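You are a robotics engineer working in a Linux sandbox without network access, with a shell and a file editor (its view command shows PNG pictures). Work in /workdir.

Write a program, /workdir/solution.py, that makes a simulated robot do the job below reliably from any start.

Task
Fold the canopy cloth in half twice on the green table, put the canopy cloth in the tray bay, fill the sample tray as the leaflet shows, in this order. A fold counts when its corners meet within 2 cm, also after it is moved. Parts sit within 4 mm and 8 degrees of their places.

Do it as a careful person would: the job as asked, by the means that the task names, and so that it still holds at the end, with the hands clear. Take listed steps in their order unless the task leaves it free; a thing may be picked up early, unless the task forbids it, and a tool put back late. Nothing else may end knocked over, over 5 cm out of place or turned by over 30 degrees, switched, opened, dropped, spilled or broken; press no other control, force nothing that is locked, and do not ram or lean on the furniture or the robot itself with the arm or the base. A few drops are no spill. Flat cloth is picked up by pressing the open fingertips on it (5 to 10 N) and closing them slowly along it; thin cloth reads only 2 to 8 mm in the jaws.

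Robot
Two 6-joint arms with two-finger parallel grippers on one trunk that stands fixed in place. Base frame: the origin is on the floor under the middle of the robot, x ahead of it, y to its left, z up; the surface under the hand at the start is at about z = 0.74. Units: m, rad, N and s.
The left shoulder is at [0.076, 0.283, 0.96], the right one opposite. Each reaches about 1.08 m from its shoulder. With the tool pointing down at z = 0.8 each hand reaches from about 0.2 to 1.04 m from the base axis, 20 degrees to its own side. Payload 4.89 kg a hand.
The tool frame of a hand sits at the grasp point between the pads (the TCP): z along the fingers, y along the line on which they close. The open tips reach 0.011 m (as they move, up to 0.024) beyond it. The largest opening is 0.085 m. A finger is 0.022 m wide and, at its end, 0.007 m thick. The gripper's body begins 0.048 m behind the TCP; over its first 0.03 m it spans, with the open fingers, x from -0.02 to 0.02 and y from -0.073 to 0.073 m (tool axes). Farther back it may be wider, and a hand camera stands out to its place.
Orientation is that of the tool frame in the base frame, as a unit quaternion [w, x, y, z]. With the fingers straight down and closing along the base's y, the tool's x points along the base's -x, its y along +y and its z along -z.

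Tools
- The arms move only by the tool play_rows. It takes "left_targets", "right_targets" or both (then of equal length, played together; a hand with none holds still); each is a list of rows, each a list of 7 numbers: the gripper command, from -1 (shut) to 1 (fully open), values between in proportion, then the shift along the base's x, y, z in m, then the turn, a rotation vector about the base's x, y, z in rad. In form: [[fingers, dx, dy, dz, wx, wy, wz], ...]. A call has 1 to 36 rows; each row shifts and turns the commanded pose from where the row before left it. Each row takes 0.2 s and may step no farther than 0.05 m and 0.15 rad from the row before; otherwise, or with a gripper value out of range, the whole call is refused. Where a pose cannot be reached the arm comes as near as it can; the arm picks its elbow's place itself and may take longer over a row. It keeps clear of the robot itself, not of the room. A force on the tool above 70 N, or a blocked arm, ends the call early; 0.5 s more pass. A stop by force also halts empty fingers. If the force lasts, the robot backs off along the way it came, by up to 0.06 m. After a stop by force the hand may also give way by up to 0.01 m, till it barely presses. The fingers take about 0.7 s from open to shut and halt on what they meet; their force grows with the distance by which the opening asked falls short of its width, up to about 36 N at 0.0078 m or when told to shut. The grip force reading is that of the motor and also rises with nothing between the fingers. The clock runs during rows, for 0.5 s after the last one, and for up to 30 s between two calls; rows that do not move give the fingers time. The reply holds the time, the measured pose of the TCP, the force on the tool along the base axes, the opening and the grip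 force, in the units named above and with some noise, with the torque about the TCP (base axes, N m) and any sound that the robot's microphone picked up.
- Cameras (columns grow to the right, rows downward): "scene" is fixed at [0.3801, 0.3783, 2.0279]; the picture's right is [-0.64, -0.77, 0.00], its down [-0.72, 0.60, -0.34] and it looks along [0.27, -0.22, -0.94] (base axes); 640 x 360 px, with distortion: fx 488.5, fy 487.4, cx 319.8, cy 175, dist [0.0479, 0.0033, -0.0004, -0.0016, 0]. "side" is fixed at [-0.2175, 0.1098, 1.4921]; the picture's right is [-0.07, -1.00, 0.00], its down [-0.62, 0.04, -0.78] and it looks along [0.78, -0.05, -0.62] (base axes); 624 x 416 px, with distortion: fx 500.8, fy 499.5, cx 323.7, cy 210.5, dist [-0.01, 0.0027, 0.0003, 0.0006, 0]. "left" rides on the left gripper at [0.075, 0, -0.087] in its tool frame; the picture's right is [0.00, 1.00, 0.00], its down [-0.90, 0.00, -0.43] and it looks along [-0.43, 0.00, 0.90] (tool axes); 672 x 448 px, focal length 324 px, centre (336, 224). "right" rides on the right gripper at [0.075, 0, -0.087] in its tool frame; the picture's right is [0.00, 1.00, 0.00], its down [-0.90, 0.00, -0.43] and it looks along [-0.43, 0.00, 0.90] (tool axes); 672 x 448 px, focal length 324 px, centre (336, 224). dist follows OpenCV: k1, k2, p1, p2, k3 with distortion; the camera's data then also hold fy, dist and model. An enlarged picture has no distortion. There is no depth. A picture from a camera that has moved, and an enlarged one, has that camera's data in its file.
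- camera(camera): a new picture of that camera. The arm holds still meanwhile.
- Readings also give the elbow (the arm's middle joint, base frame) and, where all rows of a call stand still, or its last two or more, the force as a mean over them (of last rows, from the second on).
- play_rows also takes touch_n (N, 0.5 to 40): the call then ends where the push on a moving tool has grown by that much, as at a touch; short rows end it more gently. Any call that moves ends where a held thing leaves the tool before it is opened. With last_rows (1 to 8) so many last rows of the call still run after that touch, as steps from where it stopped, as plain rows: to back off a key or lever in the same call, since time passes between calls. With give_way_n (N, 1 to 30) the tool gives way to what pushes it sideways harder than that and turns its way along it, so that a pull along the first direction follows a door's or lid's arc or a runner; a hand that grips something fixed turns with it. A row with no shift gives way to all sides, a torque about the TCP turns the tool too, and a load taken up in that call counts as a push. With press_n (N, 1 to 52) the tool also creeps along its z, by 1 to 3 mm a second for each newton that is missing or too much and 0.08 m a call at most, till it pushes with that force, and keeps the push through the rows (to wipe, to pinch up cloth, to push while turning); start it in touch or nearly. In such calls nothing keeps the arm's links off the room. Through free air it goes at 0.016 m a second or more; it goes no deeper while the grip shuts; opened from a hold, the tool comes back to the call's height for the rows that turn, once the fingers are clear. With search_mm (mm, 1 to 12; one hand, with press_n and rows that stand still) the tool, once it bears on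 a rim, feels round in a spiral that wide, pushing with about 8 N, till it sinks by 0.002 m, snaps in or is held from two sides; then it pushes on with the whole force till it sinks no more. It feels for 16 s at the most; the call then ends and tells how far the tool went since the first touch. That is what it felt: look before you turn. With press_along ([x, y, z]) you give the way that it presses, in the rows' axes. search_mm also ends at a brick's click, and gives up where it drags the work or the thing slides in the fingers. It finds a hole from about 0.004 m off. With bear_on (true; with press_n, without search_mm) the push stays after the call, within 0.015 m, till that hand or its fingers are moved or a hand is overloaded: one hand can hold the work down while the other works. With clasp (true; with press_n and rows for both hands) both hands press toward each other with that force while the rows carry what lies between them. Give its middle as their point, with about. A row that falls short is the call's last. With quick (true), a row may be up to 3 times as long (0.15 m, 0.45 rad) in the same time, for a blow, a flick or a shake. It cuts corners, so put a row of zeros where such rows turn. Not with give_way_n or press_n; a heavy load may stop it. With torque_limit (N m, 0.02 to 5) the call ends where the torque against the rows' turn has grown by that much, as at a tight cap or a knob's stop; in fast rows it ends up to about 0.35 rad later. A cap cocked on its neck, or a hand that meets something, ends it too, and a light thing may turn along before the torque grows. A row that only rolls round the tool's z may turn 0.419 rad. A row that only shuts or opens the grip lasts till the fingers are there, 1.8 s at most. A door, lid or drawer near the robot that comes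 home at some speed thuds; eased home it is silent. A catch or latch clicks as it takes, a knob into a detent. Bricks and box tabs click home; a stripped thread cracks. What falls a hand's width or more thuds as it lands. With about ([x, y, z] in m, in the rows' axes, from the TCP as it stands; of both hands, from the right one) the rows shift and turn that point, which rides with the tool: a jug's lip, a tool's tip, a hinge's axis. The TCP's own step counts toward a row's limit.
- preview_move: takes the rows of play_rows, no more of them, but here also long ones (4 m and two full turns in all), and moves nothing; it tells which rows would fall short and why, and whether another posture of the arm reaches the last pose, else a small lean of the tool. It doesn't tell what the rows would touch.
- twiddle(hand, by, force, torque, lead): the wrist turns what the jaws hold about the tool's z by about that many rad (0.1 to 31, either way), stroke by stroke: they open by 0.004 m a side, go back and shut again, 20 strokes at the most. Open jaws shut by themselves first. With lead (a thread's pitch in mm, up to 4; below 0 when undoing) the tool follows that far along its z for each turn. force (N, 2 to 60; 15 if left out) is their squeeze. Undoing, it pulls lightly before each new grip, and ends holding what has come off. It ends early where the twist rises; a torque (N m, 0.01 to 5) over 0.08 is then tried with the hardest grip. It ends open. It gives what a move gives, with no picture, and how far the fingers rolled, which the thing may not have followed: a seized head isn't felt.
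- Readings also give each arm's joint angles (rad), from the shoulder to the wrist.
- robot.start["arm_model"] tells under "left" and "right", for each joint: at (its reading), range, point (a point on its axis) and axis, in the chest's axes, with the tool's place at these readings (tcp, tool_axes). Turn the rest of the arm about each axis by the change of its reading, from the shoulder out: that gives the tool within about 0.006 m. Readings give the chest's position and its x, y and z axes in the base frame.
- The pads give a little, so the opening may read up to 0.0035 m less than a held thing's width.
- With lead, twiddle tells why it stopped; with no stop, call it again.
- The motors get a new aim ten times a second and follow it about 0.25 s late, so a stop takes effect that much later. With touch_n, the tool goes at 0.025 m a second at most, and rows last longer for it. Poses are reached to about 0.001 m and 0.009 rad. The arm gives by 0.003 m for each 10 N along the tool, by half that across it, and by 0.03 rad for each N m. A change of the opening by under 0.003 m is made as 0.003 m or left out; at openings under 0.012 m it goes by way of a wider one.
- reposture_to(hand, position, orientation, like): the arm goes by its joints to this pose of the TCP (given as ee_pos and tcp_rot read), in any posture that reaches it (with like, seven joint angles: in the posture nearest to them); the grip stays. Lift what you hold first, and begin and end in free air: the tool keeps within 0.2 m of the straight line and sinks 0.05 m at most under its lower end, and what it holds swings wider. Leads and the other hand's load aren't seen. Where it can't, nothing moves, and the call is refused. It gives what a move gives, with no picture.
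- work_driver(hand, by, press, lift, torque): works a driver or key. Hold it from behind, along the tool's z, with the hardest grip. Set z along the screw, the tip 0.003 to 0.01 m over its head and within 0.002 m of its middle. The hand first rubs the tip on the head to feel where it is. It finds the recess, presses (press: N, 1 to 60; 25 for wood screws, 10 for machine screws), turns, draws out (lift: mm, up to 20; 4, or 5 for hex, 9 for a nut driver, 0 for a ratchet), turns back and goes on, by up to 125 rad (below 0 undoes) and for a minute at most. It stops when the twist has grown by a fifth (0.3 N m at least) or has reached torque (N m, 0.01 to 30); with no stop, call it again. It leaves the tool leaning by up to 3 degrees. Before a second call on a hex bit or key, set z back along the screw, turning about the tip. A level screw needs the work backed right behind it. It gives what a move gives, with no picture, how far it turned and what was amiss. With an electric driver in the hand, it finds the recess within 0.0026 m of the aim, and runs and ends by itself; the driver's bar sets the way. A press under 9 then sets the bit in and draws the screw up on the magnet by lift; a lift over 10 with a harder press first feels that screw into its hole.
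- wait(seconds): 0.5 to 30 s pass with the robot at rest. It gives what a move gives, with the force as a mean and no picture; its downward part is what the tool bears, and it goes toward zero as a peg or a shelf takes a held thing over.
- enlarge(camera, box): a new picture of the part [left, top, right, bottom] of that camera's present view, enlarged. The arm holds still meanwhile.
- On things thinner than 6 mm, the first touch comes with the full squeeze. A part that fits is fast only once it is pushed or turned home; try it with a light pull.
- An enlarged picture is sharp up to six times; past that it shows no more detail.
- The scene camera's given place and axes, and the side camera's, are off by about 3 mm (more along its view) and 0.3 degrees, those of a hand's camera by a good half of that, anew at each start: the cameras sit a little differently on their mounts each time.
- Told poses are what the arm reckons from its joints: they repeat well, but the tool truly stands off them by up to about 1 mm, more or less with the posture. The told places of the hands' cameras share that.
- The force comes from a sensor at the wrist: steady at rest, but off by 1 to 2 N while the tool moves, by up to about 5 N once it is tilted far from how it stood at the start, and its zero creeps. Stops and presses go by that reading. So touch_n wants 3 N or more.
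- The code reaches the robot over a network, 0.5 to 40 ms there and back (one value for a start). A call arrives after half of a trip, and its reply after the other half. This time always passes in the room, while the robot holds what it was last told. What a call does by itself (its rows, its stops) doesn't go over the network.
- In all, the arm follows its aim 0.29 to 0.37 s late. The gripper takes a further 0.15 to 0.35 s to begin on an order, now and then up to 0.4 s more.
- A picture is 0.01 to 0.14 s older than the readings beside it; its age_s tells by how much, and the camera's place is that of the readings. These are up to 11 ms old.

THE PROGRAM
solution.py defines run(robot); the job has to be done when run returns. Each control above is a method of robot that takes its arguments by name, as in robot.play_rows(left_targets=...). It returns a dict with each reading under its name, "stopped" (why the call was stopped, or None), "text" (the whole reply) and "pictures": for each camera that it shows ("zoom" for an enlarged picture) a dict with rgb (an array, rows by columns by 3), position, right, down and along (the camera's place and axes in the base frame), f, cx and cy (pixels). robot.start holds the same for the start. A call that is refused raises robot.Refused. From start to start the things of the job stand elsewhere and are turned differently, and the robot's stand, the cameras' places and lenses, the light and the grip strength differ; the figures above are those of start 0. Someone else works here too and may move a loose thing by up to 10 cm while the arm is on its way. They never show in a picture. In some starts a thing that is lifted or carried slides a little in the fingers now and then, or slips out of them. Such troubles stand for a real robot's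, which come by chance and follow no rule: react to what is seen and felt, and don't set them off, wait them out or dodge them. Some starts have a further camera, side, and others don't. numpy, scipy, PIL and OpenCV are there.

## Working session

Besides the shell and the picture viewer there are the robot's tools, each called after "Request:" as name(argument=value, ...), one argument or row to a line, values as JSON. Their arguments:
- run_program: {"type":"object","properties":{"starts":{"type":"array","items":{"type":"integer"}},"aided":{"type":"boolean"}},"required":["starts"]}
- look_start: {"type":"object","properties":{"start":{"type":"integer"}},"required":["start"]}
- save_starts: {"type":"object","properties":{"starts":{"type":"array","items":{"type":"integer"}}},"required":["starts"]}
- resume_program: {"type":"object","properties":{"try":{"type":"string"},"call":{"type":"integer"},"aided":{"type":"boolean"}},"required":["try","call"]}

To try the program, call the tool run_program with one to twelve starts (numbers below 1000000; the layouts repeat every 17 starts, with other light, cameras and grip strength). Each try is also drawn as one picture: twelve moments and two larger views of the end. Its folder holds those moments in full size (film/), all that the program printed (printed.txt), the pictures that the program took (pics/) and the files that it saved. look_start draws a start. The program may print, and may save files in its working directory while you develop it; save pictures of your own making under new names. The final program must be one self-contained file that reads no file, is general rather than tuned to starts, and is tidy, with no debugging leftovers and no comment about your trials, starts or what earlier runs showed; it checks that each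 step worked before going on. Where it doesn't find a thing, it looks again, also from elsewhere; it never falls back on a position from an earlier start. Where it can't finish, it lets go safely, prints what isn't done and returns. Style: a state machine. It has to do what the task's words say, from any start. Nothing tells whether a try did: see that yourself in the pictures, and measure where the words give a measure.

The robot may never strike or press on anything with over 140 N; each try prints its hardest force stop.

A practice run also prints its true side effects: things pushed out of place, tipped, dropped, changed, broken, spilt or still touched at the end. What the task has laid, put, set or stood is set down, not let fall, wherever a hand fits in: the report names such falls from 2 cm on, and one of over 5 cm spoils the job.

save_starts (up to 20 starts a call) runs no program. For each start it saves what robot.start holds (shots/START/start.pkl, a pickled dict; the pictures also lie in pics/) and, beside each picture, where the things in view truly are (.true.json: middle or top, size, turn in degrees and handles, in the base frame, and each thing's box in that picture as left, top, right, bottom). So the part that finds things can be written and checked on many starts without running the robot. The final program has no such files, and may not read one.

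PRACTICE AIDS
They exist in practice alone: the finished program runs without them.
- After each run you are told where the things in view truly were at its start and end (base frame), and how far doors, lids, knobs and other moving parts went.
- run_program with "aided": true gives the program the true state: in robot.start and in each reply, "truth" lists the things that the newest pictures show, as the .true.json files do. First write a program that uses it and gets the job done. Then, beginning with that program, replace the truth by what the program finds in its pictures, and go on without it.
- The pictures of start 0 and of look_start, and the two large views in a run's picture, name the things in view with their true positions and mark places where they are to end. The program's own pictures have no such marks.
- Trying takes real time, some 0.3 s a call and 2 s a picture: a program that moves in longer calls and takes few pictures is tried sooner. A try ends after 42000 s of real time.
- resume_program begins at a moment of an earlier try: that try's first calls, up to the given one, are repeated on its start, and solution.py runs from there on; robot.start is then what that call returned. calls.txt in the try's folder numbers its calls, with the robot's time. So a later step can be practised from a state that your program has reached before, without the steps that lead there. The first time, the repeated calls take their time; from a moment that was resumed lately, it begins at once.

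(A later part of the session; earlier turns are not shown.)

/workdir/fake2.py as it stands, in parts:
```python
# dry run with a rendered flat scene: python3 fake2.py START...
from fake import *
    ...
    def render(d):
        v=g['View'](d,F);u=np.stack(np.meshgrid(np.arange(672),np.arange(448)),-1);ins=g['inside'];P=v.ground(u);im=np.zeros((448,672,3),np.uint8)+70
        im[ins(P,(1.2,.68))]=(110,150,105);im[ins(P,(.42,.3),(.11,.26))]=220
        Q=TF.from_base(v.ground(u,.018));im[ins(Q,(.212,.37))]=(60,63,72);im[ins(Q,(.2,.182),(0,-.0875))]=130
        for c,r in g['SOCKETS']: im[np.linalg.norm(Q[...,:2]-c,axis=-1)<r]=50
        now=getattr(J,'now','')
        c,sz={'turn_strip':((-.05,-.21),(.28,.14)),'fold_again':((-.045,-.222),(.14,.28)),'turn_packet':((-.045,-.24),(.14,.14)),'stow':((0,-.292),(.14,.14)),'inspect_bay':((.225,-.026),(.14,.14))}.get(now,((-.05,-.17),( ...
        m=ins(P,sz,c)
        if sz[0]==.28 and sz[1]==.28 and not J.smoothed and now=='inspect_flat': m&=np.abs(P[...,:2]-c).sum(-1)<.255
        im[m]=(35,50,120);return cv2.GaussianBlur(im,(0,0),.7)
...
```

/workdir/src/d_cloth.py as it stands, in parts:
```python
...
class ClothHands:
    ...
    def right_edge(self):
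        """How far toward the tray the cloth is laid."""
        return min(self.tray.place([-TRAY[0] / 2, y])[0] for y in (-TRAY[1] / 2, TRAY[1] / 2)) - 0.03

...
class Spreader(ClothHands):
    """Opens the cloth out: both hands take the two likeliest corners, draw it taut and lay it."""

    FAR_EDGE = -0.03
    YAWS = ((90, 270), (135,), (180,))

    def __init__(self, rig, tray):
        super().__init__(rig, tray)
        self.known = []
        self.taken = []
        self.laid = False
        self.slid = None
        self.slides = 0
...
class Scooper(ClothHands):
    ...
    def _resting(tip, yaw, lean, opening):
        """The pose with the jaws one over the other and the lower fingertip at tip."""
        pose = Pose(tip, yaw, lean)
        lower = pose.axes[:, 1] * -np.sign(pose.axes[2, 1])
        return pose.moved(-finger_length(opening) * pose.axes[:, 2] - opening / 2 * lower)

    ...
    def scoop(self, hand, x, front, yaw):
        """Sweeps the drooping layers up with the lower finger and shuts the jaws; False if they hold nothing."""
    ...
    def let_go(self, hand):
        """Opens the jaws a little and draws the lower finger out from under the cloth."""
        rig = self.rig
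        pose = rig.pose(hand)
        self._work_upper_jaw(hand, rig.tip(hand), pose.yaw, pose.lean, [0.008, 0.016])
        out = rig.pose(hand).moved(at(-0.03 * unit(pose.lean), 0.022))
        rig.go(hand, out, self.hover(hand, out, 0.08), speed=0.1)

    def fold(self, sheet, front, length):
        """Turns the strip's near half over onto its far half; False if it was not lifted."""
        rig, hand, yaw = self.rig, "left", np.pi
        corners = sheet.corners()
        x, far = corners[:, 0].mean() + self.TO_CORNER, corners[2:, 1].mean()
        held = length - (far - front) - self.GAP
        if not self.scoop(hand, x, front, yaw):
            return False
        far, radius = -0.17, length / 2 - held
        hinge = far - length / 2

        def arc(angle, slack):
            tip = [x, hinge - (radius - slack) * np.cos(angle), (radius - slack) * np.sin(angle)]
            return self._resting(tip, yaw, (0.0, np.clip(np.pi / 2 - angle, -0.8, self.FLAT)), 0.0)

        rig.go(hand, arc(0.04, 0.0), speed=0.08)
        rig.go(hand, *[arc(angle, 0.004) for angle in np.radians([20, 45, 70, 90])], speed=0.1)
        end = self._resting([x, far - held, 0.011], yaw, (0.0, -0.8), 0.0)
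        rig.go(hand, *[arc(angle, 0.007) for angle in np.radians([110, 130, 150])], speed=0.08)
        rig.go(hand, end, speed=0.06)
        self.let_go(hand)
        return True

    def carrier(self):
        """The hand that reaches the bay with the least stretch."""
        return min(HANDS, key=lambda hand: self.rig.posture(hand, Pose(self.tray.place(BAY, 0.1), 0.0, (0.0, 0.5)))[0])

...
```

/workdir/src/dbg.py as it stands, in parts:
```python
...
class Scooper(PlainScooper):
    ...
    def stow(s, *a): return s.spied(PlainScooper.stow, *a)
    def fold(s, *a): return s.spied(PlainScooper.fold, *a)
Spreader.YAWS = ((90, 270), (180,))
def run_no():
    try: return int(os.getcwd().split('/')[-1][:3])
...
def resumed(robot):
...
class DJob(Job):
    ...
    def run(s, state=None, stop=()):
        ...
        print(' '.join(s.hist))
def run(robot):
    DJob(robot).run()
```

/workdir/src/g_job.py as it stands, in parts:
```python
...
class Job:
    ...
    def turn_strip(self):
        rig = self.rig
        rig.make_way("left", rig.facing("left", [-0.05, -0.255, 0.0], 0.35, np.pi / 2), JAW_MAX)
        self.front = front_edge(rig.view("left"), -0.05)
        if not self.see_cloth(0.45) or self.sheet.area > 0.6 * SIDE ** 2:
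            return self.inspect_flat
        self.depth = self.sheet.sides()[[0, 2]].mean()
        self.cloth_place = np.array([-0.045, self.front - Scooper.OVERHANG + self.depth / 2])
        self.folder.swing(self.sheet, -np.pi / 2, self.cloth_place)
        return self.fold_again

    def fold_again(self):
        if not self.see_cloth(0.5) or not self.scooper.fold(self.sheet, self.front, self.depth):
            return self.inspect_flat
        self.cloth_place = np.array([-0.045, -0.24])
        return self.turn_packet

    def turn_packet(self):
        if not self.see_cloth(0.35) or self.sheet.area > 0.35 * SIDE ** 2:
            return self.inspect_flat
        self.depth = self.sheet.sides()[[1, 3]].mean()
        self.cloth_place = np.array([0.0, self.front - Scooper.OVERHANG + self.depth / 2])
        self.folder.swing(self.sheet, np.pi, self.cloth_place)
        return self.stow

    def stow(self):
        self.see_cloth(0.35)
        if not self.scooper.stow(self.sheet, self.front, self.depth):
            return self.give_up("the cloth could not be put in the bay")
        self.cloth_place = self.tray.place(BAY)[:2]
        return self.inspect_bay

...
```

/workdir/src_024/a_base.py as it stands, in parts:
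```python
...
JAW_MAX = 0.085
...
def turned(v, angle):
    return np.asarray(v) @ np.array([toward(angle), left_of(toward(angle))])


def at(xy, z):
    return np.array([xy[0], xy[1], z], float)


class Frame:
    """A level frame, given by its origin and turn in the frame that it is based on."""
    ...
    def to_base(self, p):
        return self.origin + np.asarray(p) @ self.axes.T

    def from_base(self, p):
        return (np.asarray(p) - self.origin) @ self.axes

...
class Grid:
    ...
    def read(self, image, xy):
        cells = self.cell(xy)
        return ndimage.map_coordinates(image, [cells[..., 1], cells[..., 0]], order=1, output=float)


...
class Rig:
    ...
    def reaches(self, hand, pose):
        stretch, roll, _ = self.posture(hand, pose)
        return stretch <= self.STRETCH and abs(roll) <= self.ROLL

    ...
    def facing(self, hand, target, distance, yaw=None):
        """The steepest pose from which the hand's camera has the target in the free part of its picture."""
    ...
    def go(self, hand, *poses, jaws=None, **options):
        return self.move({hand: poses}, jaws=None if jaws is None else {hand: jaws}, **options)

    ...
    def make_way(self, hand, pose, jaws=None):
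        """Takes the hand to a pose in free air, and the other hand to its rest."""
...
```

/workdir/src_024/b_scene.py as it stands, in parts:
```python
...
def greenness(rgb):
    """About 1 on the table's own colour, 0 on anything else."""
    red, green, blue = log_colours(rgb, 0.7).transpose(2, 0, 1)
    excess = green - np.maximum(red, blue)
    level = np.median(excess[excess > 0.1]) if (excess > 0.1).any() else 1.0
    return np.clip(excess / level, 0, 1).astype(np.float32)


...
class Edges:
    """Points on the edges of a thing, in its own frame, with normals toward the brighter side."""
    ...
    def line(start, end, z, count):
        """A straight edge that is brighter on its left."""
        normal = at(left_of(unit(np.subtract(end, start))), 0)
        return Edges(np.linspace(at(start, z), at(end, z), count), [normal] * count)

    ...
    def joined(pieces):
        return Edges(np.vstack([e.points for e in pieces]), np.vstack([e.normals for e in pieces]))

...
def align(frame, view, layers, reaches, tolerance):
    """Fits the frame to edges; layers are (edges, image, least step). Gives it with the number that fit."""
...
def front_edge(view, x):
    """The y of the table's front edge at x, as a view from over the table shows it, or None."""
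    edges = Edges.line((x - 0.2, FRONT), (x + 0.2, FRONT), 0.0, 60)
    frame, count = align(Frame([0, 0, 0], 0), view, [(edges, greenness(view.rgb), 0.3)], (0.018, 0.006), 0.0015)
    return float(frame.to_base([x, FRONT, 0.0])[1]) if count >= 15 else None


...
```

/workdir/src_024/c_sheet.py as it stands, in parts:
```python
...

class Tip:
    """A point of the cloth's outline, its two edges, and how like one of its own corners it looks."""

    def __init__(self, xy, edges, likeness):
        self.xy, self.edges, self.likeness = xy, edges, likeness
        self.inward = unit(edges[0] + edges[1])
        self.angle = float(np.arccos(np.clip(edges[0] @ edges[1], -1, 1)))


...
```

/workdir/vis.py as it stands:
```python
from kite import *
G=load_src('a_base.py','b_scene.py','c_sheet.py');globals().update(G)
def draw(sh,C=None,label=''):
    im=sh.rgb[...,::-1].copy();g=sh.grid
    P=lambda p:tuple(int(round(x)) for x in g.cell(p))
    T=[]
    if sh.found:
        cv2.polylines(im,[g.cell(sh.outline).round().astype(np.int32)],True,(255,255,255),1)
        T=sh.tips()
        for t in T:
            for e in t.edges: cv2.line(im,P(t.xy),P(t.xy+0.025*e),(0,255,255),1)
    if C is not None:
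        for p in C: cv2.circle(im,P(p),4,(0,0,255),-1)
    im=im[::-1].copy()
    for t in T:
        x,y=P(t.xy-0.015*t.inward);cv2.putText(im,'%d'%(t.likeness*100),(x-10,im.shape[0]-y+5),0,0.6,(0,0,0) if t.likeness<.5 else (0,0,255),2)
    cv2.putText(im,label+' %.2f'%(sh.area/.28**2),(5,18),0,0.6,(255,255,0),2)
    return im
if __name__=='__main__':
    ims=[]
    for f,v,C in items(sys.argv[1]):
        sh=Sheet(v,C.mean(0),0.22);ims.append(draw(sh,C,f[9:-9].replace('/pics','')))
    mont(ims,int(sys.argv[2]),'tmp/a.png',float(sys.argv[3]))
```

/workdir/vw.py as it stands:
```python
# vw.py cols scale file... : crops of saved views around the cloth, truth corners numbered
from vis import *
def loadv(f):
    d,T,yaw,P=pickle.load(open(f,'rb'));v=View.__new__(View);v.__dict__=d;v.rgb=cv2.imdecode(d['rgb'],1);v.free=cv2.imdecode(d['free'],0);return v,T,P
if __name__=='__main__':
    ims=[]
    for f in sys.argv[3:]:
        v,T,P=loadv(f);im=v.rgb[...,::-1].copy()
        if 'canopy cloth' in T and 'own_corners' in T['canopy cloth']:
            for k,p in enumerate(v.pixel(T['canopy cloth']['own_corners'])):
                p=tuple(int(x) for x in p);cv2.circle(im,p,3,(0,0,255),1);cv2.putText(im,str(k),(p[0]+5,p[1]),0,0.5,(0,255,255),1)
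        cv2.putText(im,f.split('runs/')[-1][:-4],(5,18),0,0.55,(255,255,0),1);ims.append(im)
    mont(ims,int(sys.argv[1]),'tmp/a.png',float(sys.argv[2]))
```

View /workdir/tmp/a.png

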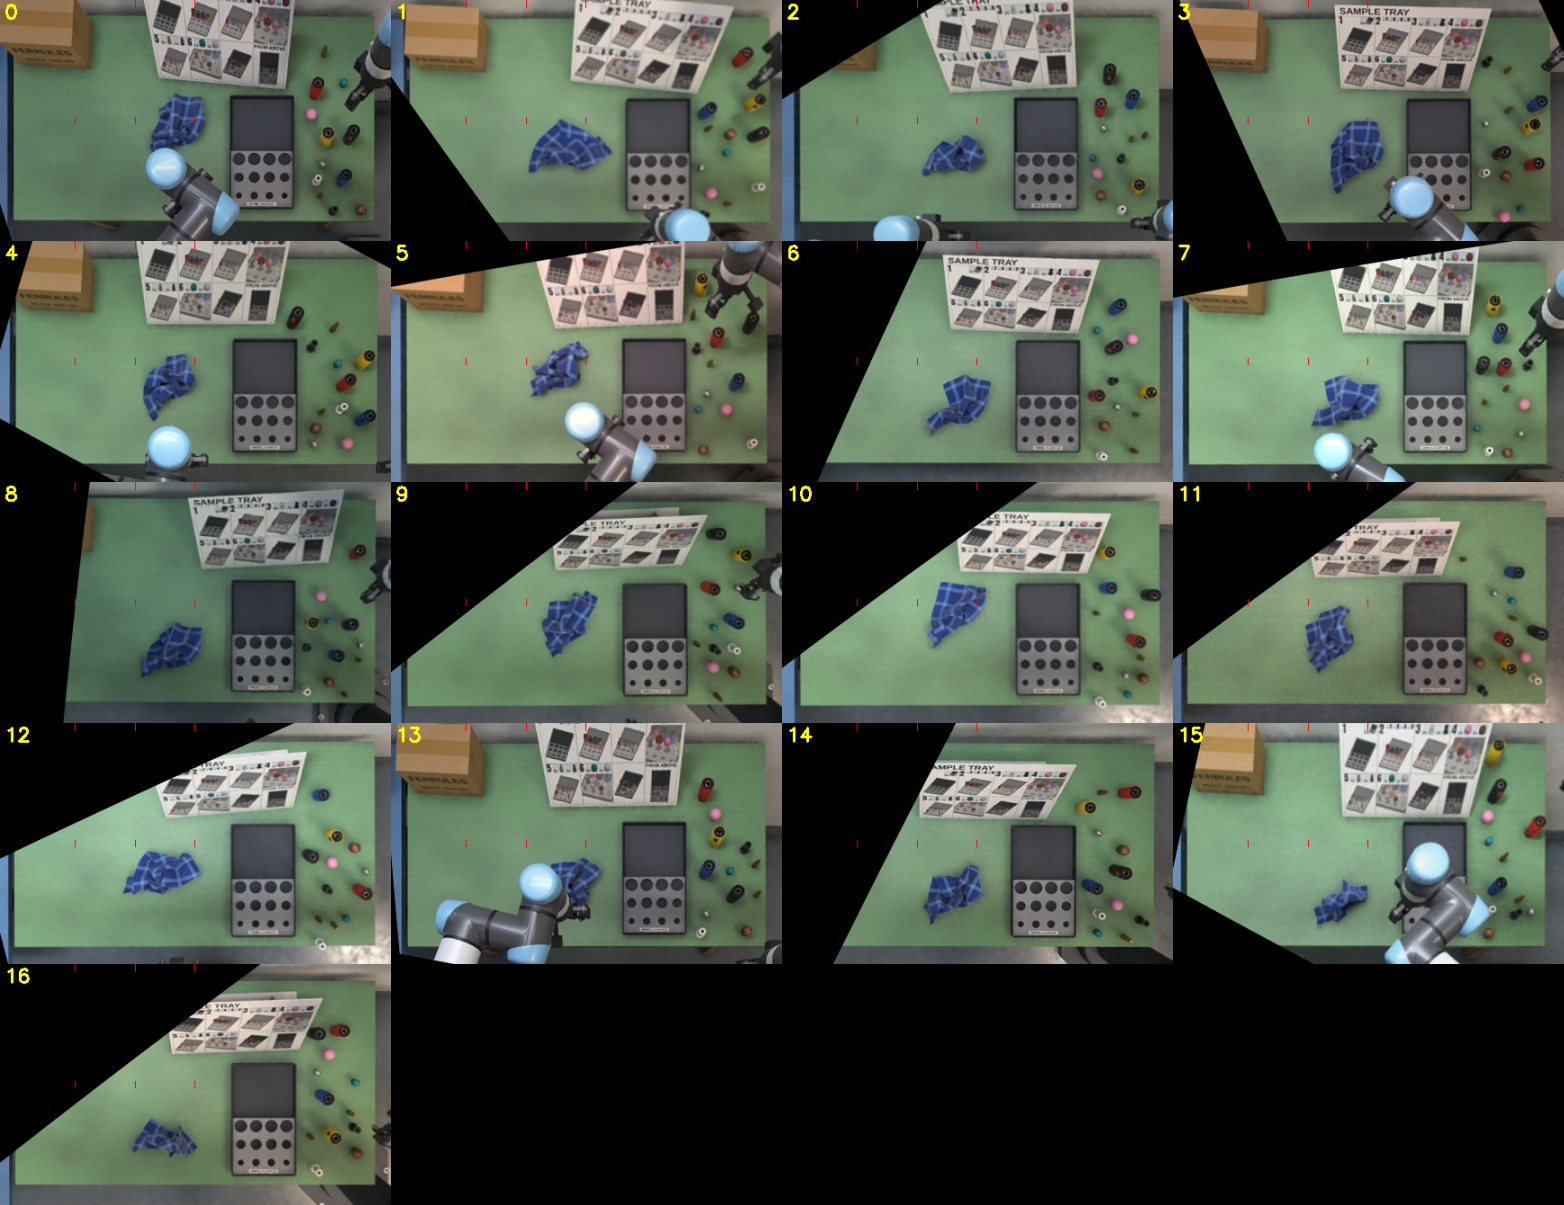

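```bash
cd /workdir; python3 - <<'E'
import re
s=open('src/d_cloth.py').read()
a=s.index('    def fold(self, sheet, front, length):');b=s.index('    def carrier(self):')
s=s[:a]+'''    def fold_place(self):
        """The x at which the left hand reaches farthest over the table's front."""
        root = self.rig.frame.from_base(self.rig.arms["left"].root)
        return float(np.clip(root[0] + 0.1, -0.2, self.right_edge() - 0.075))

    def fold(self, sheet, front, length):
        """Turns the strip's near half over onto its far half; False if it was not lifted."""
        rig, hand, yaw = self.rig, "left", np.pi
        corners = sheet.corners()
        x = corners[:2, 0].mean() + self.TO_CORNER
        held = length - (corners[2:, 1].mean() - front) - self.GAP
        if not self.scoop(hand, x, front, yaw):
            return False
        hinge, radius = front + 0.008, length / 2 - held
        to_corner = np.array([corners[1, 0] - x, held])
        end = Frame([corners[2, 0], hinge + length / 2, 0.0], 0.0)

        def landing(lean):
            return self._resting(end.to_base(at(-to_corner, 0.011)), yaw + end.yaw, turned([0.0, -lean], end.yaw), 0.0)

        most = next((lean for lean in np.arange(0.9, 0.3, -0.05) if rig.reaches(hand, landing(lean + 0.1))), 0.3)

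        def arc(degrees, slack):
            angle = np.radians(degrees)
            tip = [x, hinge - (radius - slack) * np.cos(angle), (radius - slack) * np.sin(angle)]
            return self._resting(tip, yaw, (0.0, np.clip(np.pi / 2 - angle, -most, self.FLAT)), 0.0)

        rig.go(hand, arc(2, 0.0), speed=0.08)
        rig.go(hand, *[arc(degrees, 0.004) for degrees in (20, 45, 70, 90)], speed=0.1)
        end = strip_end(rig.view(hand), end)
        rig.go(hand, *[arc(degrees, 0.007) for degrees in (110, 130, 150)], speed=0.08)
        rig.go(hand, landing(most), speed=0.06)
        self.let_go(hand)
        return True

'''+s[b:]
s=s.replace("YAWS = ((90, 270), (135,), (180,))","YAWS = ((90, 270), (180,))")
open('src/d_cloth.py','w').write(s)
s=open('src/c_sheet.py').read()
s=s.replace('''

class Tip:''','''

def strip_end(view, frame):
    """The frame moved onto the far right corner of the cloth, if the picture shows that near it."""
    edges = Edges.joined([Edges.line((0.0, -0.07), (0.0, -0.01), 0.003, 20), Edges.line((-0.01, 0.0), (-0.12, 0.0), 0.003, 30)])
    found, count = align(frame, view, [(edges, 1 - greenness(view.rgb), 0.3)], (0.025, 0.008), 0.003)
    return found if count >= 20 else frame


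class Tip:''',1)
open('src/c_sheet.py','w').write(s)
s=open('src/g_job.py').read()
s=s.replace('''        rig.make_way("left", rig.facing("left", [-0.05, -0.255, 0.0], 0.35, np.pi / 2), JAW_MAX)
        self.front = front_edge(rig.view("left"), -0.05)
''','''        x = self.scooper.fold_place()
        rig.make_way("left", rig.facing("left", [x / 2, -0.255, 0.0], 0.35, np.pi / 2), JAW_MAX)
        view = rig.view("left")
        self.front, self.front2 = front_edge(view, x), front_edge(view, 0.0)
''').replace("np.array([-0.045, self.front - Scooper","np.array([x, self.front - Scooper").replace("self.cloth_place = np.array([-0.045, -0.24])","self.cloth_place = np.array([self.cloth_place[0], -0.26])")
s=s.replace("np.array([0.0, self.front - Scooper","np.array([0.0, self.front2 - Scooper").replace("stow(self.sheet, self.front,","stow(self.sheet, self.front2,")
open('src/g_job.py','w').write(s)
s=open('src/dbg.py').read()
s=s.replace("Spreader.YAWS = ((90, 270), (180,))\n","""plain_end = strip_end
def strip_end(view, frame):
    f = plain_end(view, frame); print('END', ((f.origin - frame.origin) * 1000).round(), (f.origin * 1000).round(), round(f.yaw, 2)); return f
""")
open('src/dbg.py','w').write(s)
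open('src/x_res.py','w').write('''def run(robot):
    J = resumed(robot); J.run(J.turn_strip)
''')
s=open('fake2.py').read()
s=s.replace("'fold_again':((-.045,-.222),(.14,.28)),'turn_packet':((-.045,-.24),(.14,.14))","'fold_again':((J.cloth_place[0],-.222),(.14,.28)),'turn_packet':((J.cloth_place[0],-.26),(.14,.14))")
open('fake2.py','w').write(s)
E
./build.sh a_base.py b_scene.py c_sheet.py d_cloth.py g_job.py dbg.py; for n in 7 4 5 6; do python3 fake2.py $n | grep -v apart; grep -A14 'STATE fold_again' tmp/notes.txt | tail -4 >/dev/null; done
```

```text
start 7
   unreachable spread right [ 0.043 -0.061  0.038] (0.9785560774142322, 0.2608614444459481)
   unreachable spread right [ 0.043 -0.061  0.03 ] (0.9783766915403278, 0.2608614444459481)
END [1. 0. 0.] [  83. -186.    0.] 0.0
0.66 P2 0.66 s 0.99/2 fold_once turn_strip 0.50 fold_again 0.50 turn_packet 0.25 stow 0.25 inspect_bay 0.25 finish
212 s 121 calls {'leaflet 0': [-0.11, 0.11], 'tray': [0.12, -0.3]}
start 4
END [1. 0. 0.] [ -92. -189.    0.] 0.0
0.66 P2 0.66 s 0.99/3 fold_once turn_strip 0.50 fold_again 0.50 turn_packet 0.24 stow 0.25 inspect_bay 0.25 finish
222 s 123 calls {'leaflet 0': [-0.11, 0.11], 'tray': [0.12, -0.3]}
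start 5
END [0. 0. 0.] [  83. -196.    0.] 0.0
0.66 P2 0.66 s 0.99/2 fold_once turn_strip 0.49 fold_again 0.50 turn_packet 0.25 stow 0.25 inspect_bay 0.25 finish
213 s 121 calls {'leaflet 0': [-0.11, 0.1], 'tray': [0.12, -0.31]}
start 6
END [1. 0. 0.] [-131. -197.    0.] 0.0
0.66 P2 0.66 s 0.99/2 fold_once turn_strip 0.49 fold_again 0.50 turn_packet 0.25 stow 0.25 inspect_bay 0.25 finish
224 s 123 calls {'leaflet 0': [-0.11, 0.1], 'tray': [0.12, -0.31]}
```

```bash
cd /workdir; ./build.sh a_base.py b_scene.py c_sheet.py d_cloth.py g_job.py dbg.py x_res.py
```

```text
(no output)
```

Request:
resume_program(
  try="022_start7",
  call=129,
  aided=true,
)

```text
start 7: the program ran to its end; ended at 390 s after 55 calls; force stops 0; side effects: none; picture: runs/025_start7/film.png
truly, at the start (base frame, m): canopy cloth middle [0.867, 0.306, 0.755], its own corners [[0.902, 0.443, 0.752], [0.865, 0.335, 0.741], [0.891, 0.23, 0.741], [0.977, 0.305, 0.741]], 32% lying open; green table top [0.919, 0.156, 0.74], turned -135.0 degrees; tray bay top [0.742, 0.015, 0.745], turned -135.0 degrees; red sample handle middle [0.583, -0.14, 0.779], turned 33.0 degrees; black sample handle middle [0.636, -0.096, 0.779], turned -8.0 degrees; blue sample handle middle [0.667, -0.209, 0.779], turned 162.0 degrees; yellow sample handle middle [0.746, -0.257, 0.779], turned 125.0 degrees; black sample runner middle [0.532, -0.21, 0.762], turned 45.0 degrees; white sample runner middle [0.423, 0.084, 0.762], turned 35.0 degrees; brown sample knob middle [0.376, 0.043, 0.759], turned 165.0 degrees; pink sample knob middle [0.449, -0.109, 0.759], turned -178.0 degrees; brown sample ferrule middle [0.528, -0.104, 0.767], turned -115.0 degrees; gold sample ferrule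 middle [0.548, -0.023, 0.767], turned 74.0 degrees; silver sample finial middle [0.387, -0.033, 0.755], turned 16.0 degrees; teal sample finial middle [0.505, 0.055, 0.755], turned -88.0 degrees; sample tray middle [0.677, 0.08, 0.752], turned -135.0 degrees
truly, at the end (base frame, m): canopy cloth middle [0.755, 0.024, 0.753], its own corners [[0.741, 0.112, 0.749], [0.745, 0.112, 0.749], [0.745, 0.111, 0.746], [0.75, 0.11, 0.756]], 22% lying open; green table top [0.919, 0.156, 0.74], turned -135.0 degrees; tray bay top [0.742, 0.015, 0.745], turned -135.0 degrees; red sample handle middle [0.583, -0.14, 0.779], turned 33.0 degrees; black sample handle middle [0.636, -0.096, 0.779], turned -8.0 degrees; blue sample handle middle [0.667, -0.209, 0.779], turned 162.0 degrees; yellow sample handle middle [0.746, -0.257, 0.779], turned 125.0 degrees; black sample runner middle [0.532, -0.21, 0.762], turned 45.0 degrees; white sample runner middle [0.423, 0.084, 0.762], turned 35.0 degrees; brown sample knob middle [0.376, 0.043, 0.759], turned 165.0 degrees; pink sample knob middle [0.449, -0.109, 0.759], turned -178.0 degrees; brown sample ferrule middle [0.528, -0.104, 0.767], turned -115.0 degrees; gold sample ferrule middle [0.548, -0.023, 0.767], turned 74.0 degrees; silver sample finial middle [0.387, -0.033, 0.755], turned 16.0 degrees; teal sample finial middle [0.505, 0.055, 0.755], turned -88.0 degrees; sample tray middle [0.677, 0.08, 0.752], turned -135.0 degrees
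END [6. 1. 0.] [  91. -193.    0.] 0.02
turn_strip 0.50 [5,6,286] fold_again 0.50 [5,15,285] turn_packet 0.26 [5,8,17] stow 0.26 [8,9,18] inspect_bay 0.23 [3,4,12] finish
```

Request:
resume_program(
  try="022_start4",
  call=125,
  aided=true,
)

```text
start 4: the program ran to its end; ended at 377 s after 57 calls; force stops 0; side effects: none; picture: runs/026_start4/film.png
truly, at the start (base frame, m): canopy cloth middle [0.858, 0.254, 0.755], its own corners [[0.74, 0.301, 0.741], [0.836, 0.264, 0.741], [0.899, 0.257, 0.741], [0.844, 0.281, 0.77]], 27% lying open; green table top [0.94, 0.16, 0.74], turned -90.0 degrees; tray bay top [0.914, -0.065, 0.745], turned -90.0 degrees; red sample handle middle [0.857, -0.322, 0.779], turned -37.0 degrees; black sample handle middle [1.063, -0.156, 0.779], turned 148.0 degrees; blue sample handle middle [0.742, -0.381, 0.779], turned 125.0 degrees; yellow sample handle middle [0.929, -0.381, 0.779], turned -118.0 degrees; black sample runner middle [0.982, -0.218, 0.762], turned 32.0 degrees; white sample runner middle [0.78, -0.314, 0.762], turned -169.0 degrees; brown sample knob middle [0.716, -0.231, 0.759], turned -177.0 degrees; pink sample knob middle [0.665, -0.332, 0.759], turned 16.0 degrees; brown sample ferrule middle [1.042, -0.289, 0.767], turned -124.0 degrees; gold sample ferrule middle [0.769, -0.25, 0.767], turned 169.0 degrees; silver sample finial middle [0.663, -0.227, 0.755], turned 139.0 degrees; teal sample finial middle [0.928, -0.304, 0.755], turned -151.0 degrees
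truly, at the end (base frame, m): canopy cloth middle [0.922, -0.048, 0.755], its own corners [[0.931, 0.043, 0.772], [0.976, 0.037, 0.766], [0.875, 0.035, 0.758], [0.876, 0.013, 0.746]], 30% lying open; green table top [0.94, 0.16, 0.74], turned -90.0 degrees; tray bay top [0.914, -0.065, 0.745], turned -90.0 degrees; red sample handle middle [0.857, -0.322, 0.779], turned -37.0 degrees; black sample handle middle [1.063, -0.156, 0.779], turned 148.0 degrees; blue sample handle middle [0.742, -0.381, 0.779], turned 125.0 degrees; yellow sample handle middle [0.929, -0.381, 0.779], turned -118.0 degrees; black sample runner middle [0.982, -0.218, 0.762], turned 32.0 degrees; white sample runner middle [0.78, -0.314, 0.762], turned -169.0 degrees; brown sample knob middle [0.716, -0.231, 0.759], turned -177.0 degrees; pink sample knob middle [0.665, -0.332, 0.759], turned 16.0 degrees; brown sample ferrule middle [1.042, -0.289, 0.767], turned -124.0 degrees; gold sample ferrule middle [0.769, -0.25, 0.767], turned 169.0 degrees; silver sample finial middle [0.663, -0.227, 0.755], turned 139.0 degrees; teal sample finial middle [0.928, -0.304, 0.755], turned -151.0 degrees
END [ 2. -0.  0.] [ -87. -191.    0.] -0.02
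turn_strip 0.50 [6,13,290] fold_again 0.50 [7,12,289] turn_packet 0.34 [7,23,118] stow 0.33 [7,20,114] inspect_bay 0.34 [25,46,105] finish
```

```bash
cd /workdir; cut -c1-190 runs/025_start7/notes.txt | sed -n 12,90p; python3 vw.py 5 0.5 runs/025_start7/view_0{1,2,3,4,5}*.pkl
```

```text
11 299 FRONT (-0.3424025162642811, np.float32(0.28118932))
12 304 l [  43. -385.  132.] F[-1.  0.  2.] w85.1 []
13 305 l [  43. -396.    1.] F[ 0. -1.  2.] w85.1 []
14 307 l [  43. -336.    1.] F[ 0. -1.  1.] w85.1 []
15 310 l [  44. -336.   38.] F[ 1. -1.  1.] w85.1 []
16 313 l [  44. -347.   -1.] F[ 1. -2.  2.] w1.9 []
17 313     [[74, -371, 16], [86, -91, 6], [86, -88, 1], [78, -367, -8]] top16 pairs[6, 25, 284]
18 315 l [  43. -454.    4.] F[ 0. -0.  1.] w1.9 []
19 315     [[77, -474, 20], [88, -199, 6], [89, -195, 1], [78, -476, -1]] top20 pairs[6, 21, 281]
20 319 l [  42. -335.  117.] F[-0. -0.  0.] w1.9 []
21 319     [[78, -328, 139], [88, -199, 6], [89, -195, 1], [81, -337, 137]] top139 pairs[6, 9, 196]
23 322 l [  44. -237.   56.] F[ 1. -1.  0.] w1.9 []
24 322     [[78, -215, 65], [88, -199, 6], [89, -195, 1], [83, -221, 69]] top70 pairs[6, 9, 73]
25 324 l [  47. -214.   11.] F[ 1. -1.  0.] w1.9 []
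26 324     [[83, -192, 17], [88, -197, 7], [88, -194, 1], [86, -197, 24]] top25 pairs[6, 9, 23]
27 326 l [  47. -219.   17.] F[ 1. -0. -0.] w16.0 []
28 326     [[84, -194, 17], [88, -197, 7], [89, -195, 1], [88, -201, 22]] top26 pairs[6, 9, 22]
29 328 l [  47. -190.  119.] F[ 0. -1. -1.] w16.0 []
30 328     [[83, -192, 10], [88, -197, 6], [88, -194, 1], [87, -199, 17]] top20 pairs[5, 8, 17]
30 328 STATE turn_packet 
31 332 l [  16. -248.  245.] F[-1.  1. -0.] w85.1 []
32 332 SNAP fold_agai-turn_pack [[83, -192, 10], [88, -197, 6], [88, -194, 1], [87, -199, 17]] top20 pairs[5, 8, 17] area0.26 sides [142. 140. 143. 144.] flaws [85. 85. 85. 87.]
33 335 l [  21. -268.   29.] F[-0.  1.  0.] w74.9 []
34 337 l [  22. -268.    3.] F[-1.  0.  2.] w75.2 ['touch_n']
35 345 l [   0. -293.    2.] F[-1.  1.  3.] w75.2 ['press_n', 'press_along']
36 347 l [   0. -294.  102.] F[-1.  1.  0.] w75.2 []
36 347 STATE stow 
37 352 l [   0. -281.  245.] F[-0.  1.  0.] w85.1 []
38 352 SNAP turn_pack-stow [[-66, -364, 4], [-69, -358, -1], [-71, -356, -8], [-69, -359, 10]] top15 pairs[8, 9, 18] area0.26 sides [140. 139. 143. 142.] flaws [85. 91. 86. 85.]
38 352 FRONT (-0.3424159392098316, np.float32(0.14191541))
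39 356 l [ -21. -385.  131.] F[-0.  0.  1.] w85.1 []
40 358 l [ -21. -396.    1.] F[ 0. -1.  2.] w85.1 []
41 360 l [ -20. -336.    1.] F[ 0. -1.  1.] w85.1 []
42 363 l [ -21. -336.   38.] F[ 0. -1.  1.] w85.1 []
43 366 l [ -21. -346.    2.] F[ 0.  2. 10.] w3.2 []
44 366     [[-64, -366, -2], [-69, -361, -1], [-70, -360, -4], [-69, -361, 8]] top15 pairs[3, 8, 13]
45 372 l [199.  43. 191.] F[-0.  0.  0.] w2.9 []
46 372     [[157, 28, 206], [154, 25, 198], [182, 6, 181], [153, 37, 204]] top207 pairs[9, 10, 48]
47 377 l [201. -72.  18.] F[-0.  1.  2.] w2.9 []
48 377     [[158, -93, 26], [155, -90, 18], [156, -92, 10], [153, -84, 26]] top32 pairs[8, 9, 18]
49 379 l [201. -66.  24.] F[-0. -0.  1.] w16.0 []
50 379     [[158, -93, 21], [154, -88, 17], [156, -91, 10], [151, -83, 24]] top33 pairs[7, 8, 17]
51 381 l [200. -97. 127.] F[-0. -0.  1.] w16.0 []
52 381     [[157, -95, 9], [154, -92, 9], [155, -91, 6], [152, -87, 16]] top28 pairs[3, 4, 12]
52 381 STATE inspect_bay 
53 386 l [224. -14. 245.] F[-0. -0.  0.] w85.1 []
54 386 SNAP stow-inspect_b [[157, -95, 9], [154, -92, 9], [155, -91, 6], [152, -87, 16]] top28 pairs[3, 4, 12] area0.23 sides [110. 134. 147. 150.] flaws [105. 105.  97.  88.]
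54 386 STATE finish 
55 390 l [  15. -538.  311.] F[-0.  1.  0.] w85.1 r [ 538. -143.  301.] F[-0. -1.  0.] w24.8 []
```

View /workdir/tmp/a.png

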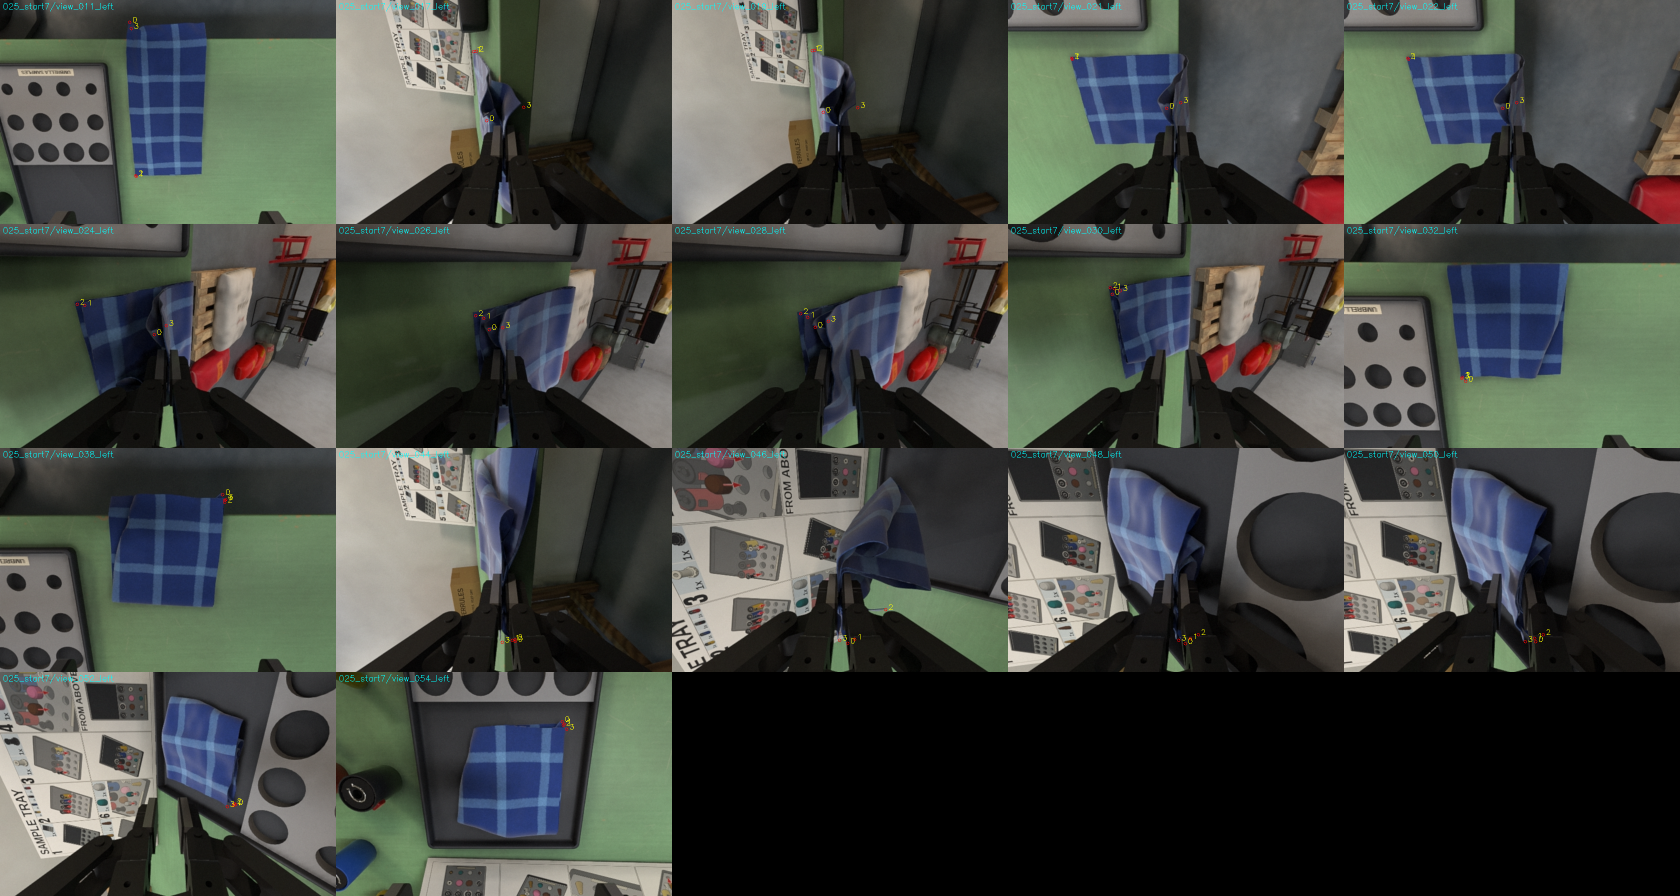

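```bash
cd /workdir; cut -c1-170 runs/026_start4/notes.txt | sed -n 10,36p; python3 vw.py 4 0.62 $(ls runs/026_start4/view_0*.pkl | sed -n 3,14p)
```

```text
10 288 l [-160. -236.  393.] F[ 0.  0. -1.] w84.8 []
11 288 SNAP turn_stri-fold_agai [[-90, -360, 1], [-90, -348, 0], [-92, -71, 3], [-92, -78, 3]] top12 pairs[7, 12, 289] area0.50 sides [138. 280. 139. 284.] flaws [90. 88.
11 288 FRONT (-0.3402735979213551, np.float32(0.28245747))
12 293 l [-129. -384.  130.] F[1. 0. 1.] w84.8 []
13 294 l [-128. -410.   53.] F[ 1. -0.  0.] w84.8 []
13 294   ! left hand out of reach, approached as far as the arm can: row 4 (row 4: joint 4 at its end (1 is at the shoulder); short by 0.019 m and 0.07 rad)
14 296 l [-128. -394.   44.] F[ 1. -1. -0.] w84.8 []
14 296   ! left hand out of reach, approached as far as the arm can: row 3 (row 3: joint 4 at its end (1 is at the shoulder); short by 0.014 m and 0.052 rad)
15 297 l [-127. -382.   40.] F[ 1. -0. -1.] w84.8 []
15 297   ! left hand out of reach, approached as far as the arm can: row 4 (row 4: joint 4 at its end (1 is at the shoulder); short by 0.005 m and 0.017 rad)
16 300 l [-128. -345.    2.] F[ 1.  3. 14.] w2.3 []
17 300     [[-97, -359, 6], [-87, -346, 7], [-92, -71, 3], [-92, -78, 3]] top12 pairs[7, 16, 288]
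18 301 l [-128. -353.   -4.] F[ 1. -0.  0.] w2.0 []
18 301   ! left hand out of reach, approached as far as the arm can: row 2 (row 2: joint 4 at its end (1 is at the shoulder); short by 0.008 m and 0.017 rad)
19 301     [[-96, -368, -3], [-88, -360, -8], [-87, -88, 3], [-87, -95, 3]] top13 pairs[7, 12, 280]
20 302 l [-127. -358.   -0.] F[ 1. -0. -0.] w2.0 []
20 302   ! left hand out of reach, approached as far as the arm can: row 2 (row 2: joint 4 at its end (1 is at the shoulder); short by 0.016 m and 0.017 rad)
21 302     [[-95, -372, 1], [-86, -363, 3], [-87, -88, 3], [-87, -95, 3]] top11 pairs[7, 13, 284]
23 306 l [-128. -228.   60.] F[-0.  0. -2.] w2.0 []
24 306     [[-96, -220, 73], [-87, -223, 59], [-87, -88, 3], [-87, -95, 3]] top72 pairs[7, 17, 150]
25 308 l [-131. -204.   12.] F[-1. -1. -1.] w2.0 []
26 308     [[-103, -198, 30], [-91, -206, 14], [-87, -87, 3], [-87, -94, 3]] top34 pairs[7, 22, 120]
27 310 l [-131. -209.   16.] F[-1.  0. -2.] w15.8 []
28 310     [[-103, -198, 32], [-88, -204, 10], [-87, -87, 3], [-87, -94, 3]] top33 pairs[7, 27, 117]
29 312 l [-132. -180.  119.] F[ 0.  0. -2.] w15.8 []
30 312     [[-100, -188, 19], [-87, -205, 12], [-87, -87, 3], [-87, -94, 3]] top33 pairs[7, 23, 118]
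30 312 STATE turn_packet 
```

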